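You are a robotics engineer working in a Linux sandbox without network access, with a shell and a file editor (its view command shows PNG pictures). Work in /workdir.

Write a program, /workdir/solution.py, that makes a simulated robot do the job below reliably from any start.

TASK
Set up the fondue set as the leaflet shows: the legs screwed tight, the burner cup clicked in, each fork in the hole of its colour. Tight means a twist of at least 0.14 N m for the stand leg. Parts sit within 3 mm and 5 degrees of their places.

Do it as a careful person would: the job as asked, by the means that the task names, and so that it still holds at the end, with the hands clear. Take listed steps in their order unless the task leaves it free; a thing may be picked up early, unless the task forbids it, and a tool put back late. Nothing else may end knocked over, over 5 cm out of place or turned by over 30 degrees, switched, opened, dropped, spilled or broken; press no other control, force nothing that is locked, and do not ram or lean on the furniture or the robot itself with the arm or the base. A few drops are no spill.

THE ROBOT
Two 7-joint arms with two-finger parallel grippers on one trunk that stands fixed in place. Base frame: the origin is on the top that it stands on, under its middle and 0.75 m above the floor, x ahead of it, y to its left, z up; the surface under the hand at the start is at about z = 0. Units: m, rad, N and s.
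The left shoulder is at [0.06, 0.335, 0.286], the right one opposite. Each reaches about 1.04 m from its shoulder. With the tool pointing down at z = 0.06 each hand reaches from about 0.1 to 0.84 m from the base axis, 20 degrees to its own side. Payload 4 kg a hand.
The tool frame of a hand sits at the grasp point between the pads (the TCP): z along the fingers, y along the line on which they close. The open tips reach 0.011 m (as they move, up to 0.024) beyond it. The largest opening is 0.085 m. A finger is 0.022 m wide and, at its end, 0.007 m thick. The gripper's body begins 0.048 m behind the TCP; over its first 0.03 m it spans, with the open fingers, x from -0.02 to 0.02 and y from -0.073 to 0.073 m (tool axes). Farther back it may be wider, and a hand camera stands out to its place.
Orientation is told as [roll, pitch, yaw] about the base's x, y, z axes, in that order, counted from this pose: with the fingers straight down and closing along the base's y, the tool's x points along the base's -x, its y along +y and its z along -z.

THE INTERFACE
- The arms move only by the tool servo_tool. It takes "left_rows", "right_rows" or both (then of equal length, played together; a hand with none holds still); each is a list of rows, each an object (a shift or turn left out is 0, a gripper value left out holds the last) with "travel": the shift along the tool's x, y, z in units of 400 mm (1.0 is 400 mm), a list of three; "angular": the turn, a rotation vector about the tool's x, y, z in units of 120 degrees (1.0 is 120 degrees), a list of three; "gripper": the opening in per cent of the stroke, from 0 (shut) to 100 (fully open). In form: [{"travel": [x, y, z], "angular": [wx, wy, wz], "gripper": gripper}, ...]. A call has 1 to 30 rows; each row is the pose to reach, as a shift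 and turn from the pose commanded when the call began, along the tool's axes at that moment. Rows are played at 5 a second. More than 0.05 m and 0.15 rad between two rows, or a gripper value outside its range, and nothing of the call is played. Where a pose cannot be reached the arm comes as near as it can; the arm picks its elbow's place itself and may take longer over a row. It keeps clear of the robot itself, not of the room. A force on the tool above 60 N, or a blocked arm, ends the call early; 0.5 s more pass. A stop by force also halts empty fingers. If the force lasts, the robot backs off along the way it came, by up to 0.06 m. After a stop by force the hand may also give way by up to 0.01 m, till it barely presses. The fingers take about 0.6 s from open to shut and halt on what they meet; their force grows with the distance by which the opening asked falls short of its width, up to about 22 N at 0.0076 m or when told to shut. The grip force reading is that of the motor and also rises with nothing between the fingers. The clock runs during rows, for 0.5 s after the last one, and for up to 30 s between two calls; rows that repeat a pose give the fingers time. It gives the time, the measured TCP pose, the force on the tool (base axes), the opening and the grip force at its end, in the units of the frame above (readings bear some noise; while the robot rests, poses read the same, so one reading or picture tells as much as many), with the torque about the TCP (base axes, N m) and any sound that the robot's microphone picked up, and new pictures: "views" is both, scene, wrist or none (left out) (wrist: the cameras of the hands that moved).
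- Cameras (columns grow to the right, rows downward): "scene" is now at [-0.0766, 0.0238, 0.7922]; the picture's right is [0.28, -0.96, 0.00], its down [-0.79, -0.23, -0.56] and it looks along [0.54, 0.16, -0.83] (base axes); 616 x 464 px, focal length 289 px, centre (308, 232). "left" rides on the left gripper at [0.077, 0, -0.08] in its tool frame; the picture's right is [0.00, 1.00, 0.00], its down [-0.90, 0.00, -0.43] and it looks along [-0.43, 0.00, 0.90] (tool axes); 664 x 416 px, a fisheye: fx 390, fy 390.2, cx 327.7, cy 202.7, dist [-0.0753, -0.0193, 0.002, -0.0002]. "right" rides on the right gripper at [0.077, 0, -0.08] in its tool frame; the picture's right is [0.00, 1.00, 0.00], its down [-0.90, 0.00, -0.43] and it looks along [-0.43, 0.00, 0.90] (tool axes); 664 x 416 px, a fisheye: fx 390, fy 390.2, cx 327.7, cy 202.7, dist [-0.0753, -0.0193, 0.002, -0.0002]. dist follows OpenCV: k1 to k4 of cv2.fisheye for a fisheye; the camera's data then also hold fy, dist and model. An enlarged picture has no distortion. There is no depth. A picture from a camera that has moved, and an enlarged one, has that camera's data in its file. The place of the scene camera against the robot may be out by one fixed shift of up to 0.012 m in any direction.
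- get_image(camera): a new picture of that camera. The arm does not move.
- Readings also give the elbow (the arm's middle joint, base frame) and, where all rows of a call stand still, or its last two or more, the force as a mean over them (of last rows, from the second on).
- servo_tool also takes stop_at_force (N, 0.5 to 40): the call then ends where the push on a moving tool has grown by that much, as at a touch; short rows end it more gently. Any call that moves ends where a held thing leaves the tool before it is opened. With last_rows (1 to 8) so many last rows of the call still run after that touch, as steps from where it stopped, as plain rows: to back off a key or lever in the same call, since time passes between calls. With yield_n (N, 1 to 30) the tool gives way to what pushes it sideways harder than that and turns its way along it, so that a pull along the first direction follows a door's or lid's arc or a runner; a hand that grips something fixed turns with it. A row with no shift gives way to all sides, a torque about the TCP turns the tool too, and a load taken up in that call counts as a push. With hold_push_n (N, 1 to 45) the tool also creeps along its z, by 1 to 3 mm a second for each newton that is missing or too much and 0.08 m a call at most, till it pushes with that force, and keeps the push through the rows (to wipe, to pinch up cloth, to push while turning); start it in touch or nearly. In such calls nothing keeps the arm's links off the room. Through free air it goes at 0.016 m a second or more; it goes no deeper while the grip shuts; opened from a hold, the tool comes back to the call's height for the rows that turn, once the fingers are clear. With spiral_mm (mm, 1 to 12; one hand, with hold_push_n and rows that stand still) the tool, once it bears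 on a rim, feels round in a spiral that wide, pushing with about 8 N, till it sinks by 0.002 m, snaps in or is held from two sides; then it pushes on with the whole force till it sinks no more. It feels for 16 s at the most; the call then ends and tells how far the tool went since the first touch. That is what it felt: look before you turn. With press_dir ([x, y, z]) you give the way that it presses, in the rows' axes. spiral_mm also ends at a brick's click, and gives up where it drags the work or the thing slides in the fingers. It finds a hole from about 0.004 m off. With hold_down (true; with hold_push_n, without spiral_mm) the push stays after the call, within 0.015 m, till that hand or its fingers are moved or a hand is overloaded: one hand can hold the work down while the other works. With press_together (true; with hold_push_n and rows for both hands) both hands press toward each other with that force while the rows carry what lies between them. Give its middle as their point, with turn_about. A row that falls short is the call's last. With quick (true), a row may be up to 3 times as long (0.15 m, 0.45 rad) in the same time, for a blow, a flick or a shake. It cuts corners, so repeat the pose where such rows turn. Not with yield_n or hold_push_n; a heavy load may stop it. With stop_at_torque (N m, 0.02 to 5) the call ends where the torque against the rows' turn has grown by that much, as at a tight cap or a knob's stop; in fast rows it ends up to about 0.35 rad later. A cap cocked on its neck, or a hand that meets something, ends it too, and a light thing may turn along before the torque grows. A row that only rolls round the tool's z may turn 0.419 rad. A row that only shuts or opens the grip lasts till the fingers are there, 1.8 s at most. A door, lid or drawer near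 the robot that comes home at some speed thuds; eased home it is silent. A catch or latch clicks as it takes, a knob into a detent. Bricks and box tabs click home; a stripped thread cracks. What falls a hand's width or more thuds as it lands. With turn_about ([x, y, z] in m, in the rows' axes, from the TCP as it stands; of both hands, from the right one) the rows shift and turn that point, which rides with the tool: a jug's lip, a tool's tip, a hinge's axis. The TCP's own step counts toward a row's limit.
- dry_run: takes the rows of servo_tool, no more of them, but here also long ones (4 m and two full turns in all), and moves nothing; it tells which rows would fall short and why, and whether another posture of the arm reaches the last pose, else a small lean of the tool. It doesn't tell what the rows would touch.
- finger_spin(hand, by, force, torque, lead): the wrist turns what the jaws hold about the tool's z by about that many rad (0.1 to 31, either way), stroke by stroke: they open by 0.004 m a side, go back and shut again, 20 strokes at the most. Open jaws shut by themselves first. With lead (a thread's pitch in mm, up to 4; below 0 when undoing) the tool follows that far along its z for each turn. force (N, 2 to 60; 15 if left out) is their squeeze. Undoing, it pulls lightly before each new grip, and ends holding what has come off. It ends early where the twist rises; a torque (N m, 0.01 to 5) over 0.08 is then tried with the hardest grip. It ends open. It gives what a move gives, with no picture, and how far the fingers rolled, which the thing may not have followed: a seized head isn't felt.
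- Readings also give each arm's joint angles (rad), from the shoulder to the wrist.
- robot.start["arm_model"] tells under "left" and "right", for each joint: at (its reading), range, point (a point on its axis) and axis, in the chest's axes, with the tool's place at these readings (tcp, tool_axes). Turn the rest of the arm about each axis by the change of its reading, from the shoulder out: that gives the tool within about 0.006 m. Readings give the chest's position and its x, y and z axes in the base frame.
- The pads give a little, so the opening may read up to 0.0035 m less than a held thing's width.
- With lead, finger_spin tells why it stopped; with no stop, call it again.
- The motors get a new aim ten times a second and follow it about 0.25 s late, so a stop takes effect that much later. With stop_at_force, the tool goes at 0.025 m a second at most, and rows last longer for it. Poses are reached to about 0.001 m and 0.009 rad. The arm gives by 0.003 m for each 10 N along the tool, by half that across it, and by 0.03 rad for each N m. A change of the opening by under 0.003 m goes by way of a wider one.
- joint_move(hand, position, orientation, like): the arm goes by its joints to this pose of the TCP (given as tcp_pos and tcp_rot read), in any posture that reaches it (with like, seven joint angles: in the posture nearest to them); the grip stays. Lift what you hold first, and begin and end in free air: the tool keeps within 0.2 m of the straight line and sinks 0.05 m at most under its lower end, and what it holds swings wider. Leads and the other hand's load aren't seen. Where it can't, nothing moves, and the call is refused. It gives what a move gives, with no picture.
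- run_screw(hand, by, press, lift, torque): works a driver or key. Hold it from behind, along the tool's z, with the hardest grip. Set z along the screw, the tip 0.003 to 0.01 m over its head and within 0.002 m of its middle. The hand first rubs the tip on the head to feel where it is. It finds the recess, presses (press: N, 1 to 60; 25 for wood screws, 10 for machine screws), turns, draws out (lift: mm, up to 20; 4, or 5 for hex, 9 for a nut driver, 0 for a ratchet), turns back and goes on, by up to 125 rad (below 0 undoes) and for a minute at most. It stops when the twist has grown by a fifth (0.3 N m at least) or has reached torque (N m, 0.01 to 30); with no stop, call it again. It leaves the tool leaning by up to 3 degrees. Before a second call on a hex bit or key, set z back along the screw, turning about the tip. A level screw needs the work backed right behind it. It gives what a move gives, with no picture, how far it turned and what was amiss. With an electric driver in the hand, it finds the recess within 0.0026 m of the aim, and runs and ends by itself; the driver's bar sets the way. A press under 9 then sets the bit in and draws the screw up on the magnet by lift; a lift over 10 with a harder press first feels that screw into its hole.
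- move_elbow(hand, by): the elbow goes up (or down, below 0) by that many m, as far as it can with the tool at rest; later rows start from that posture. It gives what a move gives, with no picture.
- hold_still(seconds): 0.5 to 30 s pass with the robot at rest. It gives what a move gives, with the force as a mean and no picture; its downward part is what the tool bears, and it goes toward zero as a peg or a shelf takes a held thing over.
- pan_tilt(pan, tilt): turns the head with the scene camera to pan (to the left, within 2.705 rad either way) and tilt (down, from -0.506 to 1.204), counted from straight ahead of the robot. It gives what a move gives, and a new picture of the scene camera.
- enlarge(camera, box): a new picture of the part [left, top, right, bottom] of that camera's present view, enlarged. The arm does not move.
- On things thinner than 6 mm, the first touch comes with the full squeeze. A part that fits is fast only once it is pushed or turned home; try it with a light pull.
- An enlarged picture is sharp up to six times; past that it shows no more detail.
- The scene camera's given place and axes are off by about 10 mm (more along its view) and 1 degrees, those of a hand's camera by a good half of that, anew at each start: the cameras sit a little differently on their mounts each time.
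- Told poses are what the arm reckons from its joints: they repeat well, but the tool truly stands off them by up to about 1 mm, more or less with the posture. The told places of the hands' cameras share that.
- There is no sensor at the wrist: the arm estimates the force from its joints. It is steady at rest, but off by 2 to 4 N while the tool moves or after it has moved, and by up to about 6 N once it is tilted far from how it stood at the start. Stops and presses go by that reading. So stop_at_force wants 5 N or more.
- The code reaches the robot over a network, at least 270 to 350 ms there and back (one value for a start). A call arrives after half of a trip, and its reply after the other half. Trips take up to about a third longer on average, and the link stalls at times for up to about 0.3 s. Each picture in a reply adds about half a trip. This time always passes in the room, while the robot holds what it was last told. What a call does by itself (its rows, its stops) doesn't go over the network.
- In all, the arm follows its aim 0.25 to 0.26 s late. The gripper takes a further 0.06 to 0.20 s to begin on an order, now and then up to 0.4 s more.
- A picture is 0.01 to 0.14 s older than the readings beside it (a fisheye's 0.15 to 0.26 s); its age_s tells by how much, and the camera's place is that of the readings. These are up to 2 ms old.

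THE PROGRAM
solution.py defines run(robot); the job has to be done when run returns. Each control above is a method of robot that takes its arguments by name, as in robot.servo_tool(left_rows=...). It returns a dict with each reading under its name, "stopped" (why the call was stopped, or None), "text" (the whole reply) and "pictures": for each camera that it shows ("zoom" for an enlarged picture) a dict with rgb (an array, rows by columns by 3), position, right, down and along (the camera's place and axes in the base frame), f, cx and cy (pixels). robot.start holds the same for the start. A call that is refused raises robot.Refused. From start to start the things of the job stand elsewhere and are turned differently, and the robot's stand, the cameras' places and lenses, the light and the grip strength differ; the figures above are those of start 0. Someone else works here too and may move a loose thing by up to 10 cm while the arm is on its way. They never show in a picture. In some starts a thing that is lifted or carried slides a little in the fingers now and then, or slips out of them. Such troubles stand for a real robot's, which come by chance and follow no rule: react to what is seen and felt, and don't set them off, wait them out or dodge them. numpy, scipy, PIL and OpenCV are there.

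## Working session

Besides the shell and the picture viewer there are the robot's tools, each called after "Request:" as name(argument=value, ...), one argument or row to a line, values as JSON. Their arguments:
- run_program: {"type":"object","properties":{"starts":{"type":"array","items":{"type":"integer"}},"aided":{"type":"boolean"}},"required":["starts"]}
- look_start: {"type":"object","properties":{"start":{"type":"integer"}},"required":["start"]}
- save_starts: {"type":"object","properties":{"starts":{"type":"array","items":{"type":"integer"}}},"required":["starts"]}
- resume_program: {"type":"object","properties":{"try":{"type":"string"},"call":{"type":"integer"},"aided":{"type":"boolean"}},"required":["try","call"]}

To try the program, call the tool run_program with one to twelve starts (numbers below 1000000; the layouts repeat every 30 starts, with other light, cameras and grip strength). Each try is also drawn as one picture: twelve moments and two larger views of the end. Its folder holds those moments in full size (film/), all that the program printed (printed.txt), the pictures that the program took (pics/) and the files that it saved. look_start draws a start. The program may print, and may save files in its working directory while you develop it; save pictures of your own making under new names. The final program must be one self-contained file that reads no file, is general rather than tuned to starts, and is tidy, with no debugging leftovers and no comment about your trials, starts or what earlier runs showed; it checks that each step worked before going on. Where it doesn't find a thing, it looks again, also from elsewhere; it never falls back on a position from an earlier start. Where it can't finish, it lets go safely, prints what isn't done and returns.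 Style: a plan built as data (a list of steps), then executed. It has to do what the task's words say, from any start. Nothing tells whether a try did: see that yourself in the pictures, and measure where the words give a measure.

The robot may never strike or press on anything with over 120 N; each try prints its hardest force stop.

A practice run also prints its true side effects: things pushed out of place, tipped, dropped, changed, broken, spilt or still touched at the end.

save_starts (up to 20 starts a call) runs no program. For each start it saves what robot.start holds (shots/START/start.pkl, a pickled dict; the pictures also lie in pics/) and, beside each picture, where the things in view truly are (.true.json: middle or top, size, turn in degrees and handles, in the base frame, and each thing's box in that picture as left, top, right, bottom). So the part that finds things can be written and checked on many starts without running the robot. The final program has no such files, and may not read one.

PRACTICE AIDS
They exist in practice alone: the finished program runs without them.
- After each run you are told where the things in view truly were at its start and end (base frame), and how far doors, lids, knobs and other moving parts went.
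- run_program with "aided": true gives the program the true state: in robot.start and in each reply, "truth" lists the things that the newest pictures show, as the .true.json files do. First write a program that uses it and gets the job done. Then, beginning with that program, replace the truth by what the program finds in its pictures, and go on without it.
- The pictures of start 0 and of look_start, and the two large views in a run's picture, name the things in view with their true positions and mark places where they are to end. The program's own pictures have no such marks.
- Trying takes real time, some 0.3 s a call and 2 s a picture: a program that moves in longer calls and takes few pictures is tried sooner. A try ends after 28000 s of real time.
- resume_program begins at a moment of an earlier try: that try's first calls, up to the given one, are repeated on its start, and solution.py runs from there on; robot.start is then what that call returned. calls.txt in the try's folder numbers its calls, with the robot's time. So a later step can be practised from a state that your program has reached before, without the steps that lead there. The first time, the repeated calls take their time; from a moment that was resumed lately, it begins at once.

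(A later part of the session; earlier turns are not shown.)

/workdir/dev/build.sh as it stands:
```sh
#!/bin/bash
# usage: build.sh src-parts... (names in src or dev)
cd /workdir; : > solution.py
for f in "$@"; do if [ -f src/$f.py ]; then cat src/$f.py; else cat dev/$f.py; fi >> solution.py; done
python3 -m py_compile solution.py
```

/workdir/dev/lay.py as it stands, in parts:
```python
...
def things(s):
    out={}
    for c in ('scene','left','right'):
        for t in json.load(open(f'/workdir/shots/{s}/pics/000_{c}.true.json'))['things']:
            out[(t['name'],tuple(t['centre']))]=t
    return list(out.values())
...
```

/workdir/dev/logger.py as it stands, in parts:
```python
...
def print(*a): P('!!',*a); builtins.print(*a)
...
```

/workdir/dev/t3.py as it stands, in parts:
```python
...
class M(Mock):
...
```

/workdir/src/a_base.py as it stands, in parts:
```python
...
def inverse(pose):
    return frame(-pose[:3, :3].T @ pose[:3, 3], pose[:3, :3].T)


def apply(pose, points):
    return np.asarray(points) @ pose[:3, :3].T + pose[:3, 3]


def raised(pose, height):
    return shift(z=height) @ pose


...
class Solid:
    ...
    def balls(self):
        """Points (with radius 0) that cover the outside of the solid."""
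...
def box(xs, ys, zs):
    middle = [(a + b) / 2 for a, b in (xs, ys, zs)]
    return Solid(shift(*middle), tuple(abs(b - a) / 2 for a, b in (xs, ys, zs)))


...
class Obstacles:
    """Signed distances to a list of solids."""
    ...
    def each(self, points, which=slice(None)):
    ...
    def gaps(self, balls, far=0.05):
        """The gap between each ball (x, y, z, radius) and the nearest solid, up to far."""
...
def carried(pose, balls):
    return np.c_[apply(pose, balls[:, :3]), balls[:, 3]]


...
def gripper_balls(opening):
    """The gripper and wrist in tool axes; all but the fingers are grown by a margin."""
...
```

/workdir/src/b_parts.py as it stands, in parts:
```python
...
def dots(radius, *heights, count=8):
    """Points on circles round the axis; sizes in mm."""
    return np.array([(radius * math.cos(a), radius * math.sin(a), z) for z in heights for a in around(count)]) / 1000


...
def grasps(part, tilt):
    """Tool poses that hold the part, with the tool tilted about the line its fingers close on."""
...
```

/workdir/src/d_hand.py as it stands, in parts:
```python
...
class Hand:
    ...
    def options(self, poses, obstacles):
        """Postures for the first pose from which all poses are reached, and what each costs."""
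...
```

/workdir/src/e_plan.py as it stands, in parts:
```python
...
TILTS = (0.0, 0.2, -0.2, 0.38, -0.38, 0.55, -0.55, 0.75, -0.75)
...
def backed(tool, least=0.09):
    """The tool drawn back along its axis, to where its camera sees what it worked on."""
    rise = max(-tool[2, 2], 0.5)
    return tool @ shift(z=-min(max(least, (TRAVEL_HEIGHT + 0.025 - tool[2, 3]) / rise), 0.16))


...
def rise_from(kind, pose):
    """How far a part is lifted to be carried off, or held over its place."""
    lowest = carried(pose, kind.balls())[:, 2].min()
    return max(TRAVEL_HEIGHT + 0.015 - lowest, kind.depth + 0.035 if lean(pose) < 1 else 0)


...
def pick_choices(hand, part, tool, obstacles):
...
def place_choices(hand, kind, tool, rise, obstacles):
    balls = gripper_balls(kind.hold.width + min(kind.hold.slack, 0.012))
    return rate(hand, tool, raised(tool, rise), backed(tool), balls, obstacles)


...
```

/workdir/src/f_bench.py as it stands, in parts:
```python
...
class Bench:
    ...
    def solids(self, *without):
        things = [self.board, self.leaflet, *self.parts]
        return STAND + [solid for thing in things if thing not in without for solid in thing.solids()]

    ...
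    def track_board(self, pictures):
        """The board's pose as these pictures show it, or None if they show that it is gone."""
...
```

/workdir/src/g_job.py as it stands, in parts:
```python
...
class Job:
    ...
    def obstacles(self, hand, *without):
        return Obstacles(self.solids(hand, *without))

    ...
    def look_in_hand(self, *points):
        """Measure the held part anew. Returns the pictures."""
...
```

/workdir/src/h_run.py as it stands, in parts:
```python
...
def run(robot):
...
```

```bash
cd /workdir; cat src/g_job.py src/h_run.py
```

```text
# ------------------------------------------------------------------------------ the job

@dataclass
class Step:
    action: Callable
    part: str
    kind: Kind
    place: np.ndarray       # in the board's frame
    text: str


@dataclass
class Load:
    """A part in a hand, and its pose in the tool's axes."""
    hand: Hand
    part: Part
    held: np.ndarray


THREAD_PITCH, THREAD_LENGTH = 0.001, 0.004
TWIST = 0.24        # N m; well over the 0.14 that counts as tight
TOUCH = 7           # N
SURVEY = [(0.47, 0.38), (0.16, 0.4), (0.16, 0.12)]     # x, and y out from the board's middle


class Job:
    def __init__(self, robot, plan):
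        self.link = Link(robot)
        self.hands = [Hand(self.link, name) for name in ("left", "right")]
        self.head = Lens(self.link, "scene", camera_pose(robot.start["pictures"]["scene"]), [0.01, 0.01, 0.02] + [0.012] * 3)
        self.parts = {step.part: Part(step.part, step.kind) for step in plan}
        self.bench = Bench(list(self.parts.values()))
        self.parked = {hand: resting(hand, Obstacles([MAST])) for hand in self.hands}
        self.load, self.banned = None, []

    # -- getting about

    def other(self, hand):
        return self.hands[hand is self.hands[0]]

    def solids(self, hand, *without, planning=True):
        """What is in a hand's way; for planning, the other arm is taken to be parked."""
        other = self.other(hand)
        arm = other.solids(self.parked[other].posture if planning else other.posture)
        return self.bench.solids(*without) + self.bench.room + [MAST] + arm

    def obstacles(self, hand, *without):
        return Obstacles(self.solids(hand, *without))

    def travel(self, choice):
        hand, load = choice.hand, self.load
        balls, without = gripper_balls(hand.opening), []
        if load and load.hand is hand:
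            balls, without = np.vstack([balls, carried(load.held, load.part.kind.balls())]), [load.part]
        if np.abs(hand.posture - choice.posture).max() < 0.25 and apart(hand.pose, choice.waiting)[0] < 0.02:
            hand.go(choice.waiting)
        else:
            hand.travel(choice.waiting, choice.posture, balls, Obstacles(self.solids(hand, *without, planning=False) + [SLAB]))

    def park(self, hand):
        if np.linalg.norm(hand.pose[:3, 3] - self.parked[hand].tool[:3, 3]) > 0.02:
            self.parked[hand] = resting(hand, Obstacles(self.bench.room + [MAST]))
            self.travel(self.parked[hand])

    def bring(self, choice):
        self.park(self.other(choice.hand))
        self.travel(choice)

    def view(self, hands, target, distance, seen_from):
        """A picture of the table round a point, from a side from which it has not been seen."""
        choices = [best_view(hand, target, distance, self.solids(hand), seen_from) for hand in hands]
        choice = min(filter(None, choices), key=lambda choice: choice.cost, default=None)
        if choice is None:
            return None
        self.bring(choice)
        seen_from.append(choice.tool)
        return choice.hand.look_wide()

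    # -- finding things

    def find_board(self):
        """Find the board with the head's camera; if need be, move the arms away and turn the head."""
        data = self.link.robot.start["pictures"]["scene"]
        for pan in (0.0, 0.35, -0.35, None):
            if self.bench.find_board(Picture(data, self.head, camera_pose(data))):
                return
            if pan is None:
                raise Setback("the board and the leaflet were not found")
            for hand in self.hands:
                self.park(hand)
            data = self.link.call("pan_tilt", pan=pan, tilt=0.95)["pictures"]["scene"]

    def survey(self, step):
        """Find the board, fit the hands' cameras to it, and look the table over for the parts."""
        self.find_board()
        pictures = []
        for hand, side in zip(self.hands, (1, -1)):
            hand.grip(0.05)
            seen_from, fits = [], 0
            while fits < 2:
                if len(seen_from) == 5:
                    raise Setback(f"the {hand.name} camera does not show the board clearly")
                picture = self.view([hand], apply(self.bench.board.pose, [0, -0.04, 0.02]), 0.24, seen_from)
                if picture is None:
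                    raise Setback(f"the {hand.name} hand cannot get over the board")
                if self.bench.calibrate(pictures + [picture]):
                    pictures.append(picture)
                    fits += 1
            hand.grip(STROKE)
            for picture in pictures[-2:]:
                self.bench.search(picture, self.unsure())
            for target in self.lookouts(side):
                if picture := self.unsure() and self.view([hand], target, 0.33, []):
                    self.bench.search(picture, self.unsure())
        self.find_lost()

    def unsure(self):
        return [part for part in self.bench.parts if part.sure < 0.75]

    def lookouts(self, side):
        return [np.array([x, self.bench.board.pose[1, 3] - 0.04 + side * y, 0]) for x, y in SURVEY]

    def find_lost(self):
        """Look for each part whose place is not known: where it last was, then everywhere."""
        seen_from = {}
        for distance in (0.28, 0.33, 0.2):
            targets = [part.lost_at for part in self.bench.parts if part.pose is None and part.lost_at is not None] * 2
            targets += [apply(self.bench.board.pose, [0, -0.04, 0]), *self.lookouts(1), *self.lookouts(-1)]
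            for target in targets:
                lost = [part for part in self.bench.parts if part.pose is None]
                if not lost:
                    return
                if picture := self.view(self.hands, target, distance, seen_from.setdefault(tuple(target), [])):
                    self.bench.search(picture, lost)
        for part in self.bench.parts:
            if part.pose is None:
                raise Hopeless(f"the {part.name} was not found")

    def check_board(self):
        """Look at the board from above, in case that it has been moved."""
        seen_from = []
        for distance in (0.26, 0.3, 0.34):
            picture = self.view(self.hands, apply(self.bench.board.pose, [0, -0.04, 0.04]), distance, seen_from)
            if picture and self.bench.track_board([picture]) is not None:
                return
        raise Hopeless("the board was not found again")

    # -- taking hold

    def choose_carry(self, part, goals):
        """The best grasp by either hand; of parts that are alike, the handiest one is taken."""
        best, handiest = None, part
        for twin in self.bench.parts:
            if twin.kind is part.kind and not twin.fitted:
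                for hand in sorted(self.hands, key=lambda hand: np.linalg.norm(hand.pose[:3, 3] - twin.middle())):
                    choice = best_carry(hand, twin, goals, self.obstacles(hand, twin), self.banned, best.cost if best else 20)
                    if choice:
                        best, handiest = choice, twin
        part.pose, handiest.pose = handiest.pose, part.pose
        return best

    def reach(self, part, choose):
        """Bring open fingers round a part, by the grasp that choose() gives. Returns the hand."""
        hold = part.kind.hold
        for _ in range(6):
            self.find_lost()
            choice = choose()
            if choice is None:
                self.banned.clear()
                raise Setback(f"no way was found to take hold of the {part.name}")
            hand, planned = choice.hand, part.pose
            hand.grip(hold.width + hold.slack)
            self.bring(choice)
            if part.fitted:
                self.bench.track_board([hand.look_wide()])
            else:
                self.bench.review(hand.look_wide(), part)
            if any(other.pose is None for other in self.bench.parts):
                continue
            part.pose = part.kind.turned_like(part.pose, planned)
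            grasp = inverse(planned) @ choice.tool
            distance, angle = apart(part.pose, planned)
            if distance > 0.01 or angle > 0.1 or not pick_choices(hand, part, part.pose @ grasp, self.obstacles(hand, part)):
                continue
            points = apply(inverse(grasp), part.kind.balls()[:, :3])
            clear = fingertip(hold.width) - points[np.abs(points[:, 0]) < 0.02, 2].min() + 0.01
            hand.go(part.pose @ grasp @ shift(z=-clear), 0.015)
            if not self.bench.pinpoint(hand.look(carried(part.pose, part.kind.balls())[:, :3]), part) and not part.fitted:
                hand.go(choice.waiting)
                continue
            tool = part.pose @ grasp
            hand.go(tool @ shift(z=-clear))
            if hand.slide(tool, 0.005, stop_at_force=9)["stopped"] and apart(hand.pose, tool)[0] > 0.003:
                self.banned.append((hand, tool))
                raise Setback(f"the fingers met something on their way to the {part.name}")
            hand.steady(tool)
            return hand
        raise Setback(f"the {part.name} does not stay where it is seen")

    def pick(self, part, goals):
        """Take a part up so that it can be brought to one of some poses."""
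        hand = self.reach(part, lambda: self.choose_carry(part, goals()))
        tool = hand.pose
        hand.grip(0)
        if abs(hand.opening - part.kind.hold.width) > 0.003:
            self.banned.append((hand, tool))
            hand.grip(part.kind.hold.width + part.kind.hold.slack)
            raise Setback(f"the fingers did not close on the {part.name}")
        if hand.slide(raised(tool, 0.015), 0.004, stop_at_force=12)["stopped"] and hand.opening > part.kind.hold.width / 2:
            hand.grip(part.kind.hold.width + part.kind.hold.slack)
            raise Setback(f"the {part.name} does not come up")
        self.load = Load(hand, part, inverse(tool) @ part.pose)
        if part.kind in FORKS:
            self.bench.spent += part.solids()[len(part.kind.solids):]
        rise, part.pose = rise_from(part.kind, part.pose), None
        self.check_hold()
        hand.go(raised(tool, rise), 0.015)
        self.check_hold()

    def check_hold(self):
        if self.load.hand.opening < self.load.part.kind.hold.width / 2:
            raise Setback(f"the {self.load.part.name} has slipped from the fingers")

    # -- putting down

    def look_in_hand(self, *points):
        """Measure the held part anew. Returns the pictures."""
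        load = self.load
        hand, part = load.hand, load.part
        self.check_hold()
        pictures = [hand.look_wide(), hand.look(np.vstack([apply(hand.pose @ load.held, part.kind.balls()[:, :3]), *points]))]
        held = self.bench.in_hand(pictures, part, load.held)
        if held is None:
            raise Setback(f"the {part.name} is not seen in the fingers as it was taken")
        load.held = held
        for picture in pictures:
            picture.fingers += [solid.at(hand.pose @ held) for solid in part.kind.solids]
        return pictures

    def aim(self, place):
        """Look at the held part and the board together. Returns the tool pose that seats the part."""
        load = self.load
        kind, seat = load.part.kind, self.bench.board.pose @ place
        near = np.linalg.norm((load.hand.pose @ load.held - seat)[:3, 3]) < kind.depth + 0.02
        board = self.bench.track_board(self.look_in_hand(*[apply(seat, dots(15, 1000 * kind.depth))] * near))
        if board is None:
            raise Setback("the board is not where it was")
        return kind.turned_like(board @ place, load.hand.pose @ load.held) @ inverse(load.held)

    def carry_over(self, place):
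        """Bring the held part over its place. Returns the tool pose that seats it."""
        load = self.load
        hand, kind = load.hand, load.part.kind
        for _ in range(4):
            choice = best_place(hand, kind, load.held, kind.turns(self.bench.board.pose @ place), self.obstacles(hand))
            if choice is None:
                raise Setback(f"the {load.part.name} cannot be put in as it is held")
            self.bring(choice)
            tool = self.aim(place)
            distance, angle = apart(tool, choice.tool)
            if distance < 0.006 and angle < 0.08:
                return tool
        raise Setback(f"the {load.part.name} keeps moving in the fingers")

    def lower(self, tool, step=0.002):
        """Lower the held part till it touches. Returns how far over the given pose the tool then is."""
        hand = self.load.hand
        hand.slide(raised(tool, -0.006), step, stop_at_force=TOUCH)
        return hand.pose[2, 3] - tool[2, 3]

    def insert(self, place):
        """Put the held part into its place; if it lands on the rim, look again, and then feel for the place."""
        hand, kind = self.load.hand, self.load.part.kind
        tool, hover = self.carry_over(place), kind.depth + 0.008
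        for attempt in range(4):
            for _ in range(3):
                hand.steady(raised(tool, hover))
                before, tool = tool, self.aim(place)
                if apart(tool, before)[0] < 0.0015:
                    break
            hand.steady(raised(tool, hover))
            short = self.lower(tool, 0.002 if kind.depth < 0.03 else 0.004)
            if short > kind.play and attempt:
                hand.rows([{}] * 5, hold_push_n=8, spiral_mm=4, press_dir=(-hand.pose[2, :3]).tolist())
                short = hand.pose[2, 3] - tool[2, 3]
            if -0.004 < short < kind.play:
                return
            hand.go(raised(hand.pose, hover - short), 0.005)
        raise Setback(f"the {self.load.part.name} does not go into its place")

    def let_go(self):
        """Open the fingers a little and draw them away from the part that they held."""
        load, self.load = self.load, None
        hand, hold = load.hand, load.part.kind.hold
        load.part.pose, load.part.sure = hand.pose @ load.held, 0.0
        hand.grip(hold.width + min(hold.slack, 0.012))
        hand.go(backed(hand.pose), 0.012)
        return hand

    def confirm(self, hand, part, place):
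        """Make sure that a part sits in its place; if it does not seem to, look from other sides too."""
        points, seen_from = carried(part.pose, part.kind.balls())[:, :3], [hand.pose]
        picture = hand.look_wide()
        while picture and not self.bench.sits([picture, hand.look(points)], part, place):
            picture = len(seen_from) < 3 and self.view([hand], points.mean(0), 0.17, seen_from)
        if not part.fitted:
            if not part.sure:
                part.lose()
            raise Setback(f"the {part.name} does not sit in its place")

    def set_aside(self):
        """Put the held part down on a free spot of the table."""
        load = self.load
        hand, kind = load.hand, load.part.kind
        rest = kind.rests[-1 if kind in FORKS else 0].pose
        spots = apply(self.bench.board.pose, [-0.07, -0.04, 0]) + lattice(0.04, 0.2 * X, 0.5 * Y)
        size = np.linalg.norm(apply(rest, kind.balls()[:, :3])[:, :2], axis=1).max()
        gaps = Obstacles(self.solids(hand) + self.bench.spent).gaps(np.c_[spots + 0.01 * Z, np.full(len(spots), size)])
        costs = np.linalg.norm(spots - [0.3, hand.arm.shoulder[1] / 2, 0], axis=1) - 5 * gaps
        for k in np.argsort(costs)[:40]:
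            goals = [shift(*spots[k]) @ turn(Z, yaw) @ rest for yaw in around(12)]
            if choice := gaps[k] > 0.01 and best_place(hand, kind, load.held, goals, self.obstacles(hand)):
                self.bring(choice)
                hand.go(raised(choice.tool, 0.05))
                self.lower(raised(choice.tool, -0.004), 0.003)
                self.let_go()
                load.part.pose = min(goals, key=lambda goal: apart(goal, load.part.pose)[1])
                return
        raise Hopeless(f"there is no free spot for the {load.part.name}")

    # -- the steps' actions

    def put(self, step, place):
        """Bring a step's part to a place on the board, and keep hold of it."""
        part = self.parts[step.part]
        part.fitted = False
        self.pick(part, lambda: part.kind.turns(self.bench.board.pose @ place))
        self.insert(place)
        return part

    def fit(self, step):
        part = self.put(step, step.place)
        self.confirm(self.let_go(), part, step.place)

    def click(self, step):
        """Put a part in and press it till it clicks."""
        self.link.heard.clear()
        part, hand = self.put(step, step.place), self.load.hand
        for force in (15, 30):
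            if "snap" not in self.link.heard:
                hand.rows([{}] * 8, hold_push_n=force, press_dir=(-hand.pose[2, :3]).tolist())
        clicked = "snap" in self.link.heard
        self.confirm(self.let_go(), part, step.place)
        if not clicked:
            raise Setback(f"the {part.name} did not click")

    def screw(self, step):
        """Stand a part on its stud and turn it till the twist has risen."""
        part, loose = self.parts[step.part], raised(step.place, THREAD_LENGTH)
        if not part.fitted:
            self.put(step, loose)
            self.confirm(self.let_go(), part, loose)
        hand = self.reach(part, lambda: cheapest(filter(None, [best_spin(hand, part, self.obstacles(hand, part))
                                                               for hand in self.hands])))
        for _ in range(3):
            reply = self.link.call("finger_spin", hand=hand.name, by=31, force=22, torque=TWIST, lead=1000 * THREAD_PITCH)
            if reply["stopped"]:
                break
        hand.go(backed(hand.pose), 0.012)
        if "rose to the torque" not in reply["text"]:
            raise Setback(f"the {part.name} did not come tight: {reply['stopped']}")
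        self.confirm(hand, part, step.place)

    def inspect(self, step):
        """Clear both hands away."""
        for hand in self.hands:
            self.park(hand)

    # -- when something has gone wrong

    def recover(self):
        """Get back to empty hands in free air."""
        load = self.load
        if load:
            hand, part = load.hand, load.part
            hand.grip(0)
            if hand.opening < part.kind.hold.width / 2:
                part.pose, self.load = hand.pose @ load.held, None
                part.lose()
            else:
                hand.slide(raised(hand.pose, max(rise_from(part.kind, hand.pose @ load.held), 0)), 0.01)
                self.set_aside()
        for hand in self.hands:
            if hand.pose[2, 3] < TRAVEL_HEIGHT + 0.02 or self.obstacles(hand).gaps(carried(hand.pose, gripper_balls(hand.opening))).min() < 0.015:
                hand.slide(backed(hand.pose), 0.012, stop_at_force=15)

    def do(self, step):
        for attempt in range(6):
            try:
                if attempt:
                    self.recover()
                    if attempt > 1 and self.bench.board.pose is not None:
                        self.check_board()
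                step.action(self, step)
                self.banned.clear()
                return
            except Setback as setback:
                print(f"{step.text}: {setback}")
        raise Hopeless("it failed too often")


# ------------------------------------------------------------------------------ the plan

PLAN = [
    Step(Job.survey, None, None, None, "find the board and the parts"),
    *[Step(Job.screw, f"{nth} leg", LEG, shift(*stud) @ shift(z=BOARD_TOP), f"screw the {nth} leg on")
      for nth, stud in zip(("first", "second", "third"), STUDS)],
    Step(Job.click, "burner cup", CUP, shift(z=BOARD_TOP), "click the burner cup in"),
    Step(Job.fit, "fuel tin", TIN, shift(z=0.022), "put the fuel tin into the cup"),
    Step(Job.fit, "damper", DAMPER, shift(z=0.053), "put the damper on the tin"),
    Step(Job.fit, "pot ring", RING, shift(z=0.098), "put the pot ring on the legs"),
    Step(Job.fit, "pot", POT, shift(z=0.105) @ turn(Z, math.radians(110)), "put the pot on the ring"),
    Step(Job.fit, "crock", CROCK, shift(z=0.12), "put the crock into the pot"),
    Step(Job.fit, "lid", LID, shift(z=0.172), "put the lid on"),
    *[Step(Job.fit, fork.name, fork, shift(*hole) @ shift(z=HOLDER_TOP - fork.depth), f"put the {fork.name} into its hole")
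      for fork, hole in zip(FORKS, HOLES)],
    Step(Job.inspect, None, None, None, "look the set over and clear the hands away"),
]


def run(robot):
    cv2.setNumThreads(1)
    job = Job(robot, [step for step in PLAN if step.part])
    for done, step in enumerate(PLAN):
        try:
            job.do(step)
        except Hopeless as reason:
            print(f"Stopped: {reason}. Not done: " + "; ".join(step.text for step in PLAN[done:]))
            return
    print("The fondue set is set up.")
```

```bash
cd /workdir; cat dev/logger.py dev/mk.sh dev/t3.py dev/mock.py
```

```text
import pickle, time, os, builtins
np.set_printoptions(precision=1,suppress=True,linewidth=220,floatmode='fixed')
_OUT=open(os.environ.get('OUTTXT','out.txt'),'w',buffering=1); _LOG=open(os.environ.get('CALLS','calls.pk'),'wb'); _N=[0]; TRUTH={}; SUP=[]; JOB=[]
def P(*a): builtins.print(*a,file=_OUT)
def print(*a): P('!!',*a); builtins.print(*a)
_call=Link.call
def _logged(self,control,**k):
    if not _N[0]: pickle.dump({a:(v if a!='pictures' else {c:{x:y for x,y in p.items() if x!='rgb'} for c,p in v.items()}) for a,v in self.robot.start.items()},_LOG)
    _N[0]+=1
    try: r=_call(self,control,**k)
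    except Setback as e: P(' #',_N[0],'REFUSED',str(e)[:200]); pickle.dump((_N[0],control,k,str(e)),_LOG); raise
    rec={a:v for a,v in r.items() if a not in('pictures','arm_model')}
    rec['cams']={c:{a:v for a,v in p.items() if a!='rgb'} for c,p in r.get('pictures',{}).items()}
    pickle.dump((_N[0],control,k,rec),_LOG); _LOG.flush()
    if 'truth' in r and r.get('pictures'): TRUTH['now']=r['truth']
    keep=[l.replace('the force on the tool changed by as much as was asked','force').split('; the commanded')[0][:170] for l in r['text'].split('\n') if l and not l.startswith(('left_','right_','chest','head','clock')) and 'joints allow' not in l and ' times' not in l]
    if keep and control not in('get_image','enlarge'): P(' #',_N[0],control,r.get('clock'),' | '.join(keep))
    return r
Link.call=_logged
_TN={'leg':'stand leg','damper':'burner damper','pot':'fondue pot','crock':'dip crock','lid':'fondue lid'}
def cmp(kind,pose):
    if pose is None: return 'None'
    b=kind.balls()[:,:3]; c=(b.max(0)+b.min(0))/2
    if kind in FORKS: c=np.array([0,0,.0885])
    name=_TN.get(kind.name,kind.name.replace(' fork',' fondue fork'))
    ts=[t for t in TRUTH.get('now') or [] if t['name']==name]
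    if not ts: return ''
    cs=[apply(pose@turn(Z,a),c) for a in (around(3) if kind is RING else [0])]
    t,c=min(((t,c) for t in ts for c in cs),key=lambda tc:np.linalg.norm(tc[0]['centre']-tc[1]))
    return 'err %s lean %.1f/%s'%((c-t['centre'])*1e3,np.degrees(lean(pose)),t['tilt'])+(' yaw %.1f/%s'%(np.degrees(heading(pose[:,0])),t['yaw']) if kind.period else '')
def _tw(a,b): return untwist(inverse(a)@b)*[1e3,1e3,1e3,57.3,57.3,57.3] if a is not None and b is not None else None
_sup=Sighting.support
def _s(self): v=_sup(self); SUP.append('%.2f/%d'%(v,len(self.rows))); return v
Sighting.support=_s
def wrap(cls,name,show):
    f=getattr(cls,name)
    def g(self,*a,**k):
        n=len(SUP); before=show(self,a,None,None); r=f(self,*a,**k)
        t=show(self,a,r,before)
        if t: P('  ',name,'#%d'%_N[0],t,' '.join(SUP[n:][-4:]))
        del SUP[n:]; return r
    setattr(cls,name,g)
wrap(Bench,'calibrate',lambda s,a,r,b:1 if b is None else f'{r} {untwist(s.board.pose)[[0,1,5]]*1e3}')
wrap(Bench,'in_hand',lambda s,a,r,b:1 if b is None else f'{_tw(a[2],r)} '+(cmp(a[1].kind,a[0][0].carrier@r) if r is not None else ''))
wrap(Bench,'track_board',lambda s,a,r,b:[s.board.pose] if b is None else f'{_tw(b[0],r)}')
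wrap(Bench,'pinpoint',lambda s,a,r,b:[a[1].pose] if b is None else f'{r} {_tw(b[0],a[1].pose)} {cmp(a[1].kind,a[1].pose)}')
wrap(Bench,'review',lambda s,a,r,b:[{p:p.pose for p in s.parts}] if b is None else f'{a[1].sure:.2f} {cmp(a[1].kind,a[1].pose)} '+' '.join(f'[{p.name} MOVED {None if p.pose is None else (p.pose-q)[:3,3]*1e3}]' for p,q in b[0].items() if q is not None and (p.pose is None or np.linalg.norm((p.pose-q)[:3,3])>.006)))
wrap(Bench,'search',lambda s,a,r,b:[[p for p in a[1] if p.pose is None]] if b is None else b[0] and f'found {[p.name for p in b[0] if p.pose is not None]}'[:100])
_ref=refine; LAST=[]
def refine(s,g,*a): _ref(s,g,*a); LAST[:]=[s,g]
wrap(Bench,'sits',lambda s,a,r,b:1 if b is None else f'{r} {LAST[1][0].values*[1e3,1e3,1e3,57.3,57.3,57.3]} {cmp(a[1].kind,LAST[1][0].pose)}')
wrap(Job,'lower',lambda s,a,r,b:1 if b is None else f'short {r*1e3:.1f} F {s.load.hand.reading("wrist_force")}')
wrap(Job,'choose_carry',lambda s,a,r,b:[time.process_time()] if b is None else (f'{r.hand.name} cost {r.cost:.1f} tilt {np.pi-lean(r.tool):.2f} at {a[0].pose[:3,3]*1e3}' if r else 'NONE')+' cpu %.1f'%(time.process_time()-b[0]))
_do=Job.do
def _d(self,step):
    JOB[:]=[self]; P('==',step.text,'#%d'%_N[0],'t',self.link.readings['clock'],'cpu %.0f'%time.process_time())
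    try: return _do(self,step)
    except Hopeless: raise
    except Exception:
        import traceback; P(traceback.format_exc()); raise
Job.do=_d
#!/bin/bash
/workdir/dev/build.sh a_base a2_outline b_parts c_vision d_hand e_plan f_bench g_job "$@" h_run
# kinematic run with vision stubbed by truth
import os,sys,time,pickle; os.environ['OUTTXT']='/tmp/out%s.txt'%sys.argv[1]; os.environ['CALLS']='/tmp/calls.pk'
sys.path.insert(0,'/workdir/dev'); from mock import Mock; from lay import things
exec(open('/workdir/solution.py').read())
KN={'stand leg':LEG,'burner cup':CUP,'fuel tin':TIN,'burner damper':DAMPER,'pot ring':RING,'fondue pot':POT,'dip crock':CROCK,'fondue lid':LID}
src=open('/workdir/dev/S.py').read(); exec(src[src.index('def truth_pose'):src.index('STARTS')])
class M(Mock):
    def finger_spin(s,**k): s.t+=120; r=s.reply('x','rose to the torque'); r['fingers rolled']=25; return r
    def servo_tool(s,**k):
        job=JOB[0]; h='left' if 'left_rows' in k else 'right'; rows=k[h+'_rows']
        if k.get('stop_at_force')==TOUCH:
            n=len(rows); step=np.linalg.norm(rows[0]['travel'])*.4; k[h+'_rows']=rows[:n-round(.006/step)]
        r=Mock.servo_tool(s,**k); r['heard']='snap'
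        if rows[-1].get('gripper')==0: s.op[h]=r[h+'_opening']=CUR[0].kind.hold.width
        return r
CUR=[None]; _r=Job.reach
def reach(self,part,choose): CUR[0]=part; return _r(self,part,choose)
Job.reach=reach
def fb(self,pic):
    t=[t for t in T if t['name']=='fondue base'][0]; self.board.pose=shift(t['centre'][0],t['centre'][1]+.0425); self.room=room(self.board.pose); self.leaflet.pose=self.board.pose@shift(.13,-.03); return True
def search(self,pic,parts):
    L=[truth_pose(t) for t in T if t['name'] in KN or 'fondue fork' in t['name']]
    for p in self.parts:
        m=[x for x in L if x[0] is p.kind]
        if p.pose is None:
            if m: p.pose=m[0][1]; p.sure=1
            else: p.pose=shift(.3,5+len(p.name)); p.sure=1; P('missing',p.name)
        if m: L[:]=[x for x in L if x is not m[0]]
def sits(self,pics,part,place): part.fitted=True; part.pose=part.kind.turned_like(self.board.pose@place,part.pose); return True
Bench.calibrate=lambda s,p:True; Bench.search=search; Bench.review=lambda *a:None; Bench.pinpoint=lambda *a:True
Bench.in_hand=lambda s,p,part,held:held; Bench.track_board=lambda s,p:s.board.pose; Bench.sits=sits
for s in map(int,sys.argv[2:]):
    T=things(s); start=pickle.load(open(f'/workdir/shots/{s}/start.pkl','rb')); m=M(globals(),start); t0=time.process_time(); P('#### start',s)
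    builtins.print('start',s,len(T),end=': '); run(m); builtins.print('   t %.0f calls %d cpu %.0f'%(m.t,m.n,time.process_time()-t0),flush=True)
import pickle,numpy as np,copy
from scipy.spatial.transform import Rotation
class Mock:
    class Refused(Exception): pass
    def __init__(s,G,start,truth=()):
        s.G=G; s.start=start; s.r={k:v for k,v in start.items()}; s.truth=list(truth); s.t=0; s.n=0
        s.arms={h:G['Arm'](start['arm_model'][h],np.array([0,0,.2858])) for h in ('left','right')}
        s.q={h:np.array(start[h+'_joint angles']) for h in s.arms}; s.op={h:start[h+'_opening'] for h in s.arms}
    def tool(s,h): return s.arms[h].forward(s.q[h][None])[2][0]
    def reply(s,stopped=None,text=''):
        r=dict(s.r); r.pop('arm_model',None); s.n+=1; s.t+=0.85
        for h in s.arms:
            T=s.tool(h); r[h+'_tcp_pos']=T[:3,3].tolist(); r[h+'_tcp_rot']=Rotation.from_matrix((T@s.G['DOWN'])[:3,:3]).as_euler('xyz').tolist(); r[h+'_joint angles']=s.q[h].tolist(); r[h+'_opening']=s.op[h]
        r.update(stopped=stopped,text=text,clock=round(s.t,1)); return r
    def servo_tool(s,left_rows=None,right_rows=None,**k):
        text=''
        for h,rows in (('left',left_rows),('right',right_rows)):
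            if not rows: continue
            assert len(rows)<=30; T=s.tool(h); last=np.zeros(6)
            for row in rows:
                v=np.r_[np.array(row.get('travel',[0,0,0]))*.4,np.array(row.get('angular',[0,0,0]))*2.0944]
                assert np.linalg.norm((v-last)[:3])<=0.05 and np.linalg.norm((v-last)[3:])<=0.42
                s.t+=max(0.2,np.linalg.norm((v-last)[:3])/0.025 if 'stop_at_force' in k else 0); last=v
                q=s.arms[h].settle(s.q[h],T@s.G['twist'](v))
                if s.arms[h].slack(q).min()<0: text='out of reach'; break
                s.q[h]=q
                if 'gripper' in row: s.op[h]=row['gripper']*.00085; s.t+=0.5
        return s.reply(text=text)
    def joint_move(s,hand,position,orientation,like):
        T=s.G['frame'](position,Rotation.from_euler('xyz',orientation).as_matrix())@s.G['DOWN']
        q=s.arms[hand].settle(np.array(like),T); s.t+=0.8+np.abs(q-s.q[hand]).max()/0.33; s.q[hand]=q; return s.reply()
    def pic(s,cam):
        p=dict(rgb=np.zeros((8,8,3),np.uint8),position=np.array([0,0,.8]),right=np.array([0,-1.,0]),down=np.array([-1.,0,0]),along=np.array([0,0,-1.]),f=300,cx=300,cy=200)
        s.t+=2.5; return dict(stopped=None,text='',pictures={cam:p},truth=s.truth)
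    def get_image(s,camera): return s.pic(camera)
    def enlarge(s,camera,box): return s.pic('zoom')
    def pan_tilt(s,pan,tilt): r=s.reply(); r.update(s.pic('scene')); return r
    def finger_spin(s,**k): s.t+=120; return s.reply('the twist at the wrist rose to the torque asked for')
```

```bash
cd /workdir; python3 - <<'E'
p='src/g_job.py'; s=open(p).read()
s=s.replace("""        board = self.bench.track_board(self.look_in_hand(*[apply(seat, dots(15, 1000 * kind.depth))] * near))
""","""        board = self.bench.track_board(self.look_in_hand(apply(seat, dots(15, 1000 * kind.depth)) if near else []))
""")
s=s.replace('''    def look_in_hand(self, *points):
        """Measure the held part anew. Returns the pictures."""''','''    def look_in_hand(self, points=()):
        """Measure the held part anew. Returns the pictures, which also show the given points."""''')
s=s.replace("np.vstack([apply(hand.pose @ load.held, part.kind.balls()[:, :3]), *points])","np.vstack([apply(hand.pose @ load.held, part.kind.balls()[:, :3]), *points])")
open(p,'w').write(s)
E
dev/mk.sh logger; cd dev; export OMP_NUM_THREADS=1 OPENBLAS_NUM_THREADS=1; (timeout 550 python3 t3.py a 3 0 5 7 > /tmp/a.log 2>&1 &) ; timeout 550 python3 t3.py b 1 2 4 6 2>&1 | tail -40; sleep 5; tail -40 /tmp/a.log
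```

```text
start 1 16: put the blue fork into its hole: no free way for the right hand
The fondue set is set up.
   t 1463 calls 309 cpu 25
start 2 16: click the burner cup in: no way was found to take hold of the burner cup
click the burner cup in: no way was found to take hold of the burner cup
click the burner cup in: no way was found to take hold of the burner cup
click the burner cup in: no way was found to take hold of the burner cup
click the burner cup in: no way was found to take hold of the burner cup
click the burner cup in: no way was found to take hold of the burner cup
Stopped: it failed too often. Not done: click the burner cup in; put the fuel tin into the cup; put the damper on the tin; put the pot ring on the legs; put the pot on the ring; put the crock into the pot; put the lid on; put the red fork into its hole; put the yellow fork into its hole; put the green fork into its hole; put the blue fork into its hole; put the white fork into its hole; put the purple fork into its hole; look the set over and clear the hands away
   t 660 calls 87 cpu 13
start 4 16: The fondue set is set up.
   t 1465 calls 315 cpu 18
start 6 16: The fondue set is set up.
   t 1427 calls 302 cpu 19
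start 3 16: put the yellow fork into its hole: no way was found to take hold of the yellow fork
put the yellow fork into its hole: no way was found to take hold of the yellow fork
put the yellow fork into its hole: no way was found to take hold of the yellow fork
put the yellow fork into its hole: no way was found to take hold of the yellow fork
put the yellow fork into its hole: no way was found to take hold of the yellow fork
put the yellow fork into its hole: no way was found to take hold of the yellow fork
Stopped: it failed too often. Not done: put the yellow fork into its hole; put the green fork into its hole; put the blue fork into its hole; put the white fork into its hole; put the purple fork into its hole; look the set over and clear the hands away
   t 1137 calls 225 cpu 19
start 0 16: put the yellow fork into its hole: no way was found to take hold of the yellow fork
put the yellow fork into its hole: no way was found to take hold of the yellow fork
put the yellow fork into its hole: no way was found to take hold of the yellow fork
put the yellow fork into its hole: no way was found to take hold of the yellow fork
put the yellow fork into its hole: no way was found to take hold of the yellow fork
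put the yellow fork into its hole: no way was found to take hold of the yellow fork
Stopped: it failed too often. Not done: put the yellow fork into its hole; put the green fork into its hole; put the blue fork into its hole; put the white fork into its hole; put the purple fork into its hole; look the set over and clear the hands away
   t 1132 calls 222 cpu 18
start 5 16: click the burner cup in: no way was found to take hold of the burner cup
click the burner cup in: no way was found to take hold of the burner cup
click the burner cup in: no way was found to take hold of the burner cup
click the burner cup in: no way was found to take hold of the burner cup
click the burner cup in: no way was found to take hold of the burner cup
click the burner cup in: no way was found to take hold of the burner cup
Stopped: it failed too often. Not done: click the burner cup in; put the fuel tin into the cup; put the damper on the tin; put the pot ring on the legs; put the pot on the ring; put the crock into the pot; put the lid on; put the red fork into its hole; put the yellow fork into its hole; put the green fork into its hole; put the blue fork into its hole; put the white fork into its hole; put the purple fork into its hole; look the set over and clear the hands away
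   t 655 calls 85 cpu 12
start 7 16: put the yellow fork into its hole: no way was found to take hold of the yellow fork
put the yellow fork into its hole: no way was found to take hold of the yellow fork
put the yellow fork into its hole: no way was found to take hold of the yellow fork
put the yellow fork into its hole: no way was found to take hold of the yellow fork
put the yellow fork into its hole: no way was found to take hold of the yellow fork
put the yellow fork into its hole: no way was found to take hold of the yellow fork
Stopped: it failed too often. Not done: put the yellow fork into its hole; put the green fork into its hole; put the blue fork into its hole; put the white fork into its hole; put the purple fork into its hole; look the set over and clear the hands away
   t 1115 calls 222 cpu 18
```

```bash
cd /workdir/dev; export OMP_NUM_THREADS=1 OPENBLAS_NUM_THREADS=1; cat > t4.py <<'E'
import sys
src=open('/workdir/dev/t3.py').read(); exec(src[:src.index('for s in map')])
def why(job,part,goals):
    for hand in job.hands:
        ob=job.obstacles(hand,part); sol=job.solids(hand,part)
        for tilt in TILTS:
            n=[0,0,0]; msgs=[]
            for tool in grasps(part,tilt):
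                n[0]+=1
                pk=pick_choices(hand,part,tool,ob)
                if not pk:
                    hold=part.kind.hold; balls=gripper_balls(hold.width+hold.slack); own=Obstacles(part.solids()+[box((-2,2),(-2,2),(-1,0))])
                    msgs.append('own %.1f ob %.1f opt %d'%(own.gaps(carried(tool,balls)).min()*1e3, ob.gaps(carried(tool,balls)).min()*1e3,len(hand.options([backed(tool),tool],ob)[1])))
                    continue
                n[1]+=1; gs=[]
                for g in goals:
                    pose=g@inverse(part.pose)@tool
                    n[2]+=bool(place_choices(hand,part.kind,pose,rise_from(part.kind,g),ob))
                    balls=gripper_balls(part.kind.hold.width+min(part.kind.hold.slack,.012)); gs.append((round(ob.gaps(carried(pose,balls)).min()*1e3,1),len(hand.options([raised(pose,rise_from(part.kind,g)),pose,backed(pose)],ob)[1])))
                if len(msgs)<2: msgs.append(sorted(gs)[::-1][:8])
            builtins.print(hand.name,tilt,n,msgs[:2])
_cc=Job.choose_carry
def cc(self,part,goals):
    r=_cc(self,part,goals)
    if r is None: builtins.print(part.name,part.pose[:3,3]*1e3,part.pose[:3,2]); why(self,part,goals); sys.exit()
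    return r
Job.choose_carry=cc
s=int(sys.argv[2]); T=things(s); start=pickle.load(open(f'/workdir/shots/{s}/start.pkl','rb')); run(M(globals(),start))
E
python3 t4.py a 3 2>&1 | cut -c1-260 & python3 t4.py b 2 2>&1 | cut -c1-260 > /tmp/b.log; wait; cat /tmp/b.log
```

```text
yellow fork [ 357.5 -409.5   22.0] [1.0 0.0 0.0]
left 0.0 [2, 0, 0] ['own 4.5 ob -1.4 opt 0', 'own 4.5 ob -1.4 opt 0']
left 0.2 [2, 0, 0] ['own 4.0 ob -0.9 opt 0', 'own 4.0 ob -0.9 opt 0']
left -0.2 [2, 0, 0] ['own 4.0 ob -1.3 opt 0', 'own 4.0 ob -1.3 opt 0']
left 0.38 [2, 0, 0] ['own 4.0 ob 3.0 opt 0', 'own 4.0 ob -14.8 opt 0']
left -0.38 [2, 0, 0] ['own 4.0 ob -0.5 opt 0', 'own 4.0 ob -0.5 opt 0']
left 0.55 [2, 0, 0] ['own 4.3 ob -8.2 opt 0', 'own 4.3 ob -18.3 opt 0']
left -0.55 [2, 0, 0] ['own 4.3 ob 3.0 opt 0', 'own 4.3 ob 3.0 opt 0']
left 0.75 [2, 0, 0] ['own 4.0 ob -48.9 opt 0', 'own 4.0 ob -48.9 opt 0']
left -0.75 [2, 0, 0] ['own -4.4 ob 3.0 opt 0', 'own 4.0 ob 3.0 opt 0']
right 0.0 [2, 0, 0] ['own 4.5 ob -1.4 opt 21', 'own 4.5 ob -1.4 opt 21']
right 0.2 [2, 0, 0] ['own 4.0 ob -0.9 opt 20', 'own 4.0 ob -0.9 opt 21']
right -0.2 [2, 0, 0] ['own 4.0 ob -1.3 opt 23', 'own 4.0 ob -1.3 opt 23']
right 0.38 [2, 0, 0] ['own 4.0 ob 3.0 opt 0', 'own 4.0 ob -14.8 opt 0']
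right -0.38 [2, 0, 0] ['own 4.0 ob -0.5 opt 18', 'own 4.0 ob -0.5 opt 18']
right 0.55 [2, 0, 0] ['own 4.3 ob -8.2 opt 0', 'own 4.3 ob -18.3 opt 0']
right -0.55 [2, 0, 0] ['own 4.3 ob 3.0 opt 0', 'own 4.3 ob 3.0 opt 0']
right 0.75 [2, 0, 0] ['own 4.0 ob -48.9 opt 0', 'own 4.0 ob -48.9 opt 0']
right -0.75 [2, 0, 0] ['own -4.4 ob 3.0 opt 0', 'own 4.0 ob 3.0 opt 0']
burner cup [ 208.0 -415.0    0.0] [0.0 0.0 1.0]
left 0.0 [24, 0, 0] ['own 8.3 ob 43.3 opt 0', 'own 8.3 ob 43.1 opt 0']
left 0.2 [24, 0, 0] ['own 8.3 ob 50.0 opt 0', 'own 8.3 ob 48.3 opt 0']
left -0.2 [24, 0, 0] ['own 8.3 ob 25.9 opt 0', 'own 8.3 ob 40.0 opt 0']
left 0.38 [24, 4, 0] ['own 8.3 ob 50.0 opt 0', [(np.float64(0.3), 22), (np.float64(0.3), 22), (np.float64(0.3), 20), (np.float64(0.3), 19), (np.float64(0.3), 19), (np.float64(0.3), 17), (np.float64(-0.0), 20), (np.float64(-0.0), 20)]]
left -0.38 [24, 4, 0] ['own 8.3 ob 26.5 opt 0', 'own 8.3 ob 40.5 opt 0']
left 0.55 [24, 4, 0] ['own 8.3 ob 50.0 opt 24', [(np.float64(-2.7), 21), (np.float64(-2.7), 18), (np.float64(-2.7), 18), (np.float64(-2.7), 16), (np.float64(-2.7), 14), (np.float64(-2.7), 0), (np.float64(-5.9), 21), (np.float64(-5.9), 19)]]
left -0.55 [24, 4, 0] ['own 8.3 ob 28.8 opt 0', 'own 8.3 ob 40.6 opt 0']
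left 0.75 [24, 5, 0] [[(np.float64(-7.0), 22), (np.float64(-7.0), 19), (np.float64(-7.0), 16), (np.float64(-7.0), 14), (np.float64(-7.0), 0), (np.float64(-12.6), 22), (np.float64(-12.6), 14), (np.float64(-12.6), 0)], [(np.float64(-7.0), 22), (np.float64(-7.0),
left -0.75 [24, 2, 0] ['own 8.3 ob 26.7 opt 0', 'own 8.3 ob 31.5 opt 0']
right 0.0 [24, 0, 0] ['own 8.3 ob 48.0 opt 0', 'own 8.3 ob 43.1 opt 0']
right 0.2 [24, 0, 0] ['own 8.3 ob 50.0 opt 0', 'own 8.3 ob 48.3 opt 0']
right -0.2 [24, 0, 0] ['own 8.3 ob 38.7 opt 0', 'own 8.3 ob 40.6 opt 0']
right 0.38 [24, 6, 0] ['own 8.3 ob 50.0 opt 0', 'own 8.3 ob 50.0 opt 0']
right -0.38 [24, 6, 0] ['own 8.3 ob 32.5 opt 0', 'own 8.3 ob 40.5 opt 0']
right 0.55 [24, 7, 0] [[(np.float64(-2.7), 20), (np.float64(-2.7), 18), (np.float64(-2.7), 18), (np.float64(-2.7), 18), (np.float64(-2.7), 14), (np.float64(-2.7), 0), (np.float64(-5.9), 22), (np.float64(-5.9), 21)], 'own 8.3 ob 45.9 opt 0']
right -0.55 [24, 7, 0] ['own 8.3 ob 28.8 opt 0', 'own 8.3 ob 40.6 opt 0']
right 0.75 [24, 7, 0] [[(np.float64(-7.0), 17), (np.float64(-7.0), 14), (np.float64(-7.0), 0), (np.float64(-7.0), 0), (np.float64(-7.0), 0), (np.float64(-12.6), 22), (np.float64(-12.6), 13), (np.float64(-12.6), 0)], [(np.float64(-7.0), 17), (np.float64(-7.0), 
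right -0.75 [24, 1, 0] ['own 8.3 ob 26.7 opt 0', 'own 8.3 ob 31.5 opt 0']
```

```bash
cd /workdir/dev; export OMP_NUM_THREADS=1 OPENBLAS_NUM_THREADS=1; python3 - <<'E'
s=open('t4.py').read()
s=s.replace("msgs.append('own","B=carried(tool,balls); E=ob.each(B[:,:3])-B[:,3]; i,j=np.unravel_index(E.argmin(),E.shape); msgs.append(str((sol[i].pose[:3,3]*1e3,np.array(sol[i].half)*1e3,balls[j]*1e3))+'own")
open('t4.py','w').write(s)
E
python3 t4.py a 3 2>&1 | cut -c1-200 | grep right & python3 t4.py b 0 2>&1 | cut -c1-200 > /tmp/b.log; wait; cat /tmp/b.log | tail -9
```

```text
right 0.0 [2, 0, 0] ['(array([ 386.8, -320.7,  121.0]), array([105.0,  18.0,   7.0]), array([  0.0,  61.7, -75.0,   9.0]))own 4.5 ob -1.4 opt 21', '(array([ 386.8, -320.7,  121.0]), array([105.0,  18.
right 0.2 [2, 0, 0] ['(array([ 386.8, -320.7,  121.0]), array([105.0,  18.0,   7.0]), array([  9.8,  61.7, -75.0,   9.0]))own 4.0 ob -0.9 opt 20', '(array([ 386.8, -320.7,  121.0]), array([105.0,  18.
right -0.2 [2, 0, 0] ['(array([ 386.8, -320.7,  121.0]), array([105.0,  18.0,   7.0]), array([ -9.8,  61.7, -75.0,   9.0]))own 4.0 ob -1.3 opt 23', '(array([ 386.8, -320.7,  121.0]), array([105.0,  18
right 0.38 [2, 0, 0] ['(array([ 496.5, -439.1,   22.0]), array([   6.0, 1000.0,   37.0]), array([  0.0, -23.0,  16.4,   0.0]))own 4.0 ob 3.0 opt 0', '(array([ 687.3, -160.2,   85.6]), array([210.0, 14
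right -0.38 [2, 0, 0] ['(array([ 386.8, -320.7,  121.0]), array([105.0,  18.0,   7.0]), array([ -9.8,  61.7, -75.0,   9.0]))own 4.0 ob -0.5 opt 18', '(array([ 386.8, -320.7,  121.0]), array([105.0,  1
right 0.55 [2, 0, 0] ['(array([ 687.3, -160.2,   85.6]), array([210.0, 148.5, 100.0]), array([   0.0,    0.0, -260.0,   55.0]))own 4.3 ob -8.2 opt 0', '(array([ 687.3, -160.2,   85.6]), array([210.0, 
right -0.55 [2, 0, 0] ['(array([ 386.8, -320.7,  121.0]), array([105.0,  18.0,   7.0]), array([ -9.8,  61.7, -75.0,   9.0]))own 4.3 ob 3.0 opt 0', '(array([ 386.8, -320.7,  121.0]), array([105.0,  18.
right 0.75 [2, 0, 0] ['(array([1201.1, -208.2,  500.0]), array([ 485.0, 2000.0, 1500.0]), array([   0.0,    0.0, -310.0,   55.0]))own 4.0 ob -48.9 opt 0', '(array([1201.1, -208.2,  500.0]), array([ 48
right -0.75 [2, 0, 0] ['(array([ 496.5, -439.1,   22.0]), array([   6.0, 1000.0,   37.0]), array([  0.0, -23.0,  16.4,   0.0]))own -4.4 ob 3.0 opt 0', '(array([ 496.5, -439.1,   22.0]), array([   6.0,
right 0.0 [2, 0, 0] ['(array([407.6, -24.6, 121.0]), array([105.0,  18.0,   7.0]), array([ -9.8,  61.7, -75.0,   9.0]))own 4.5 ob -8.5 opt 17', '(array([407.6, -24.6, 121.0]), array([105.0,  18.0,   7
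right 0.2 [2, 0, 0] ['(array([407.6, -24.6, 121.0]), array([105.0,  18.0,   7.0]), array([  9.8,  61.7, -75.0,   9.0]))own 4.0 ob -8.6 opt 17', '(array([407.6, -24.6, 121.0]), array([105.0,  18.0,   7
right -0.2 [2, 0, 0] ['(array([407.6, -24.6, 121.0]), array([105.0,  18.0,   7.0]), array([ -9.8,  61.7, -75.0,   9.0]))own 4.0 ob -8.6 opt 18', '(array([407.6, -24.6, 121.0]), array([105.0,  18.0,   
right 0.38 [2, 0, 0] ['(array([407.6, -24.6, 121.0]), array([105.0,  18.0,   7.0]), array([  9.8,  61.7, -75.0,   9.0]))own 4.0 ob -5.6 opt 13', '(array([407.6, -24.6, 121.0]), array([105.0,  18.0,   
right -0.38 [2, 0, 0] ['(array([407.6, -24.6, 121.0]), array([105.0,  18.0,   7.0]), array([ -9.8,  61.7, -75.0,   9.0]))own 4.0 ob -5.6 opt 14', '(array([407.6, -24.6, 121.0]), array([105.0,  18.0,  
right 0.55 [2, 0, 0] ['(array([504.6, -22.9,  66.0]), array([   5.0, 1000.0,   48.0]), array([  0.0,  61.7, -75.0,   9.0]))own 4.3 ob -4.9 opt 0', '(array([698.0, 124.5,  85.6]), array([210.0, 148.5, 
right -0.55 [2, 0, 0] ['(array([407.6, -24.6, 121.0]), array([105.0,  18.0,   7.0]), array([  56.0,   28.0, -152.0,   26.0]))own 4.3 ob -6.9 opt 10', '(array([407.6, -24.6, 121.0]), array([105.0,  18.
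right 0.75 [2, 0, 0] ['(array([698.0, 124.5,  85.6]), array([210.0, 148.5, 100.0]), array([   0.0,    0.0, -310.0,   55.0]))own 4.0 ob -39.0 opt 0', '(array([698.0, 124.5,  85.6]), array([210.0, 148.5
right -0.75 [2, 0, 0] ['(array([407.6, -24.6, 121.0]), array([105.0,  18.0,   7.0]), array([   0.0,    0.0, -140.0,   55.0]))own -4.4 ob -8.0 opt 0', '(array([407.6, -24.6, 121.0]), array([105.0,  18.
```

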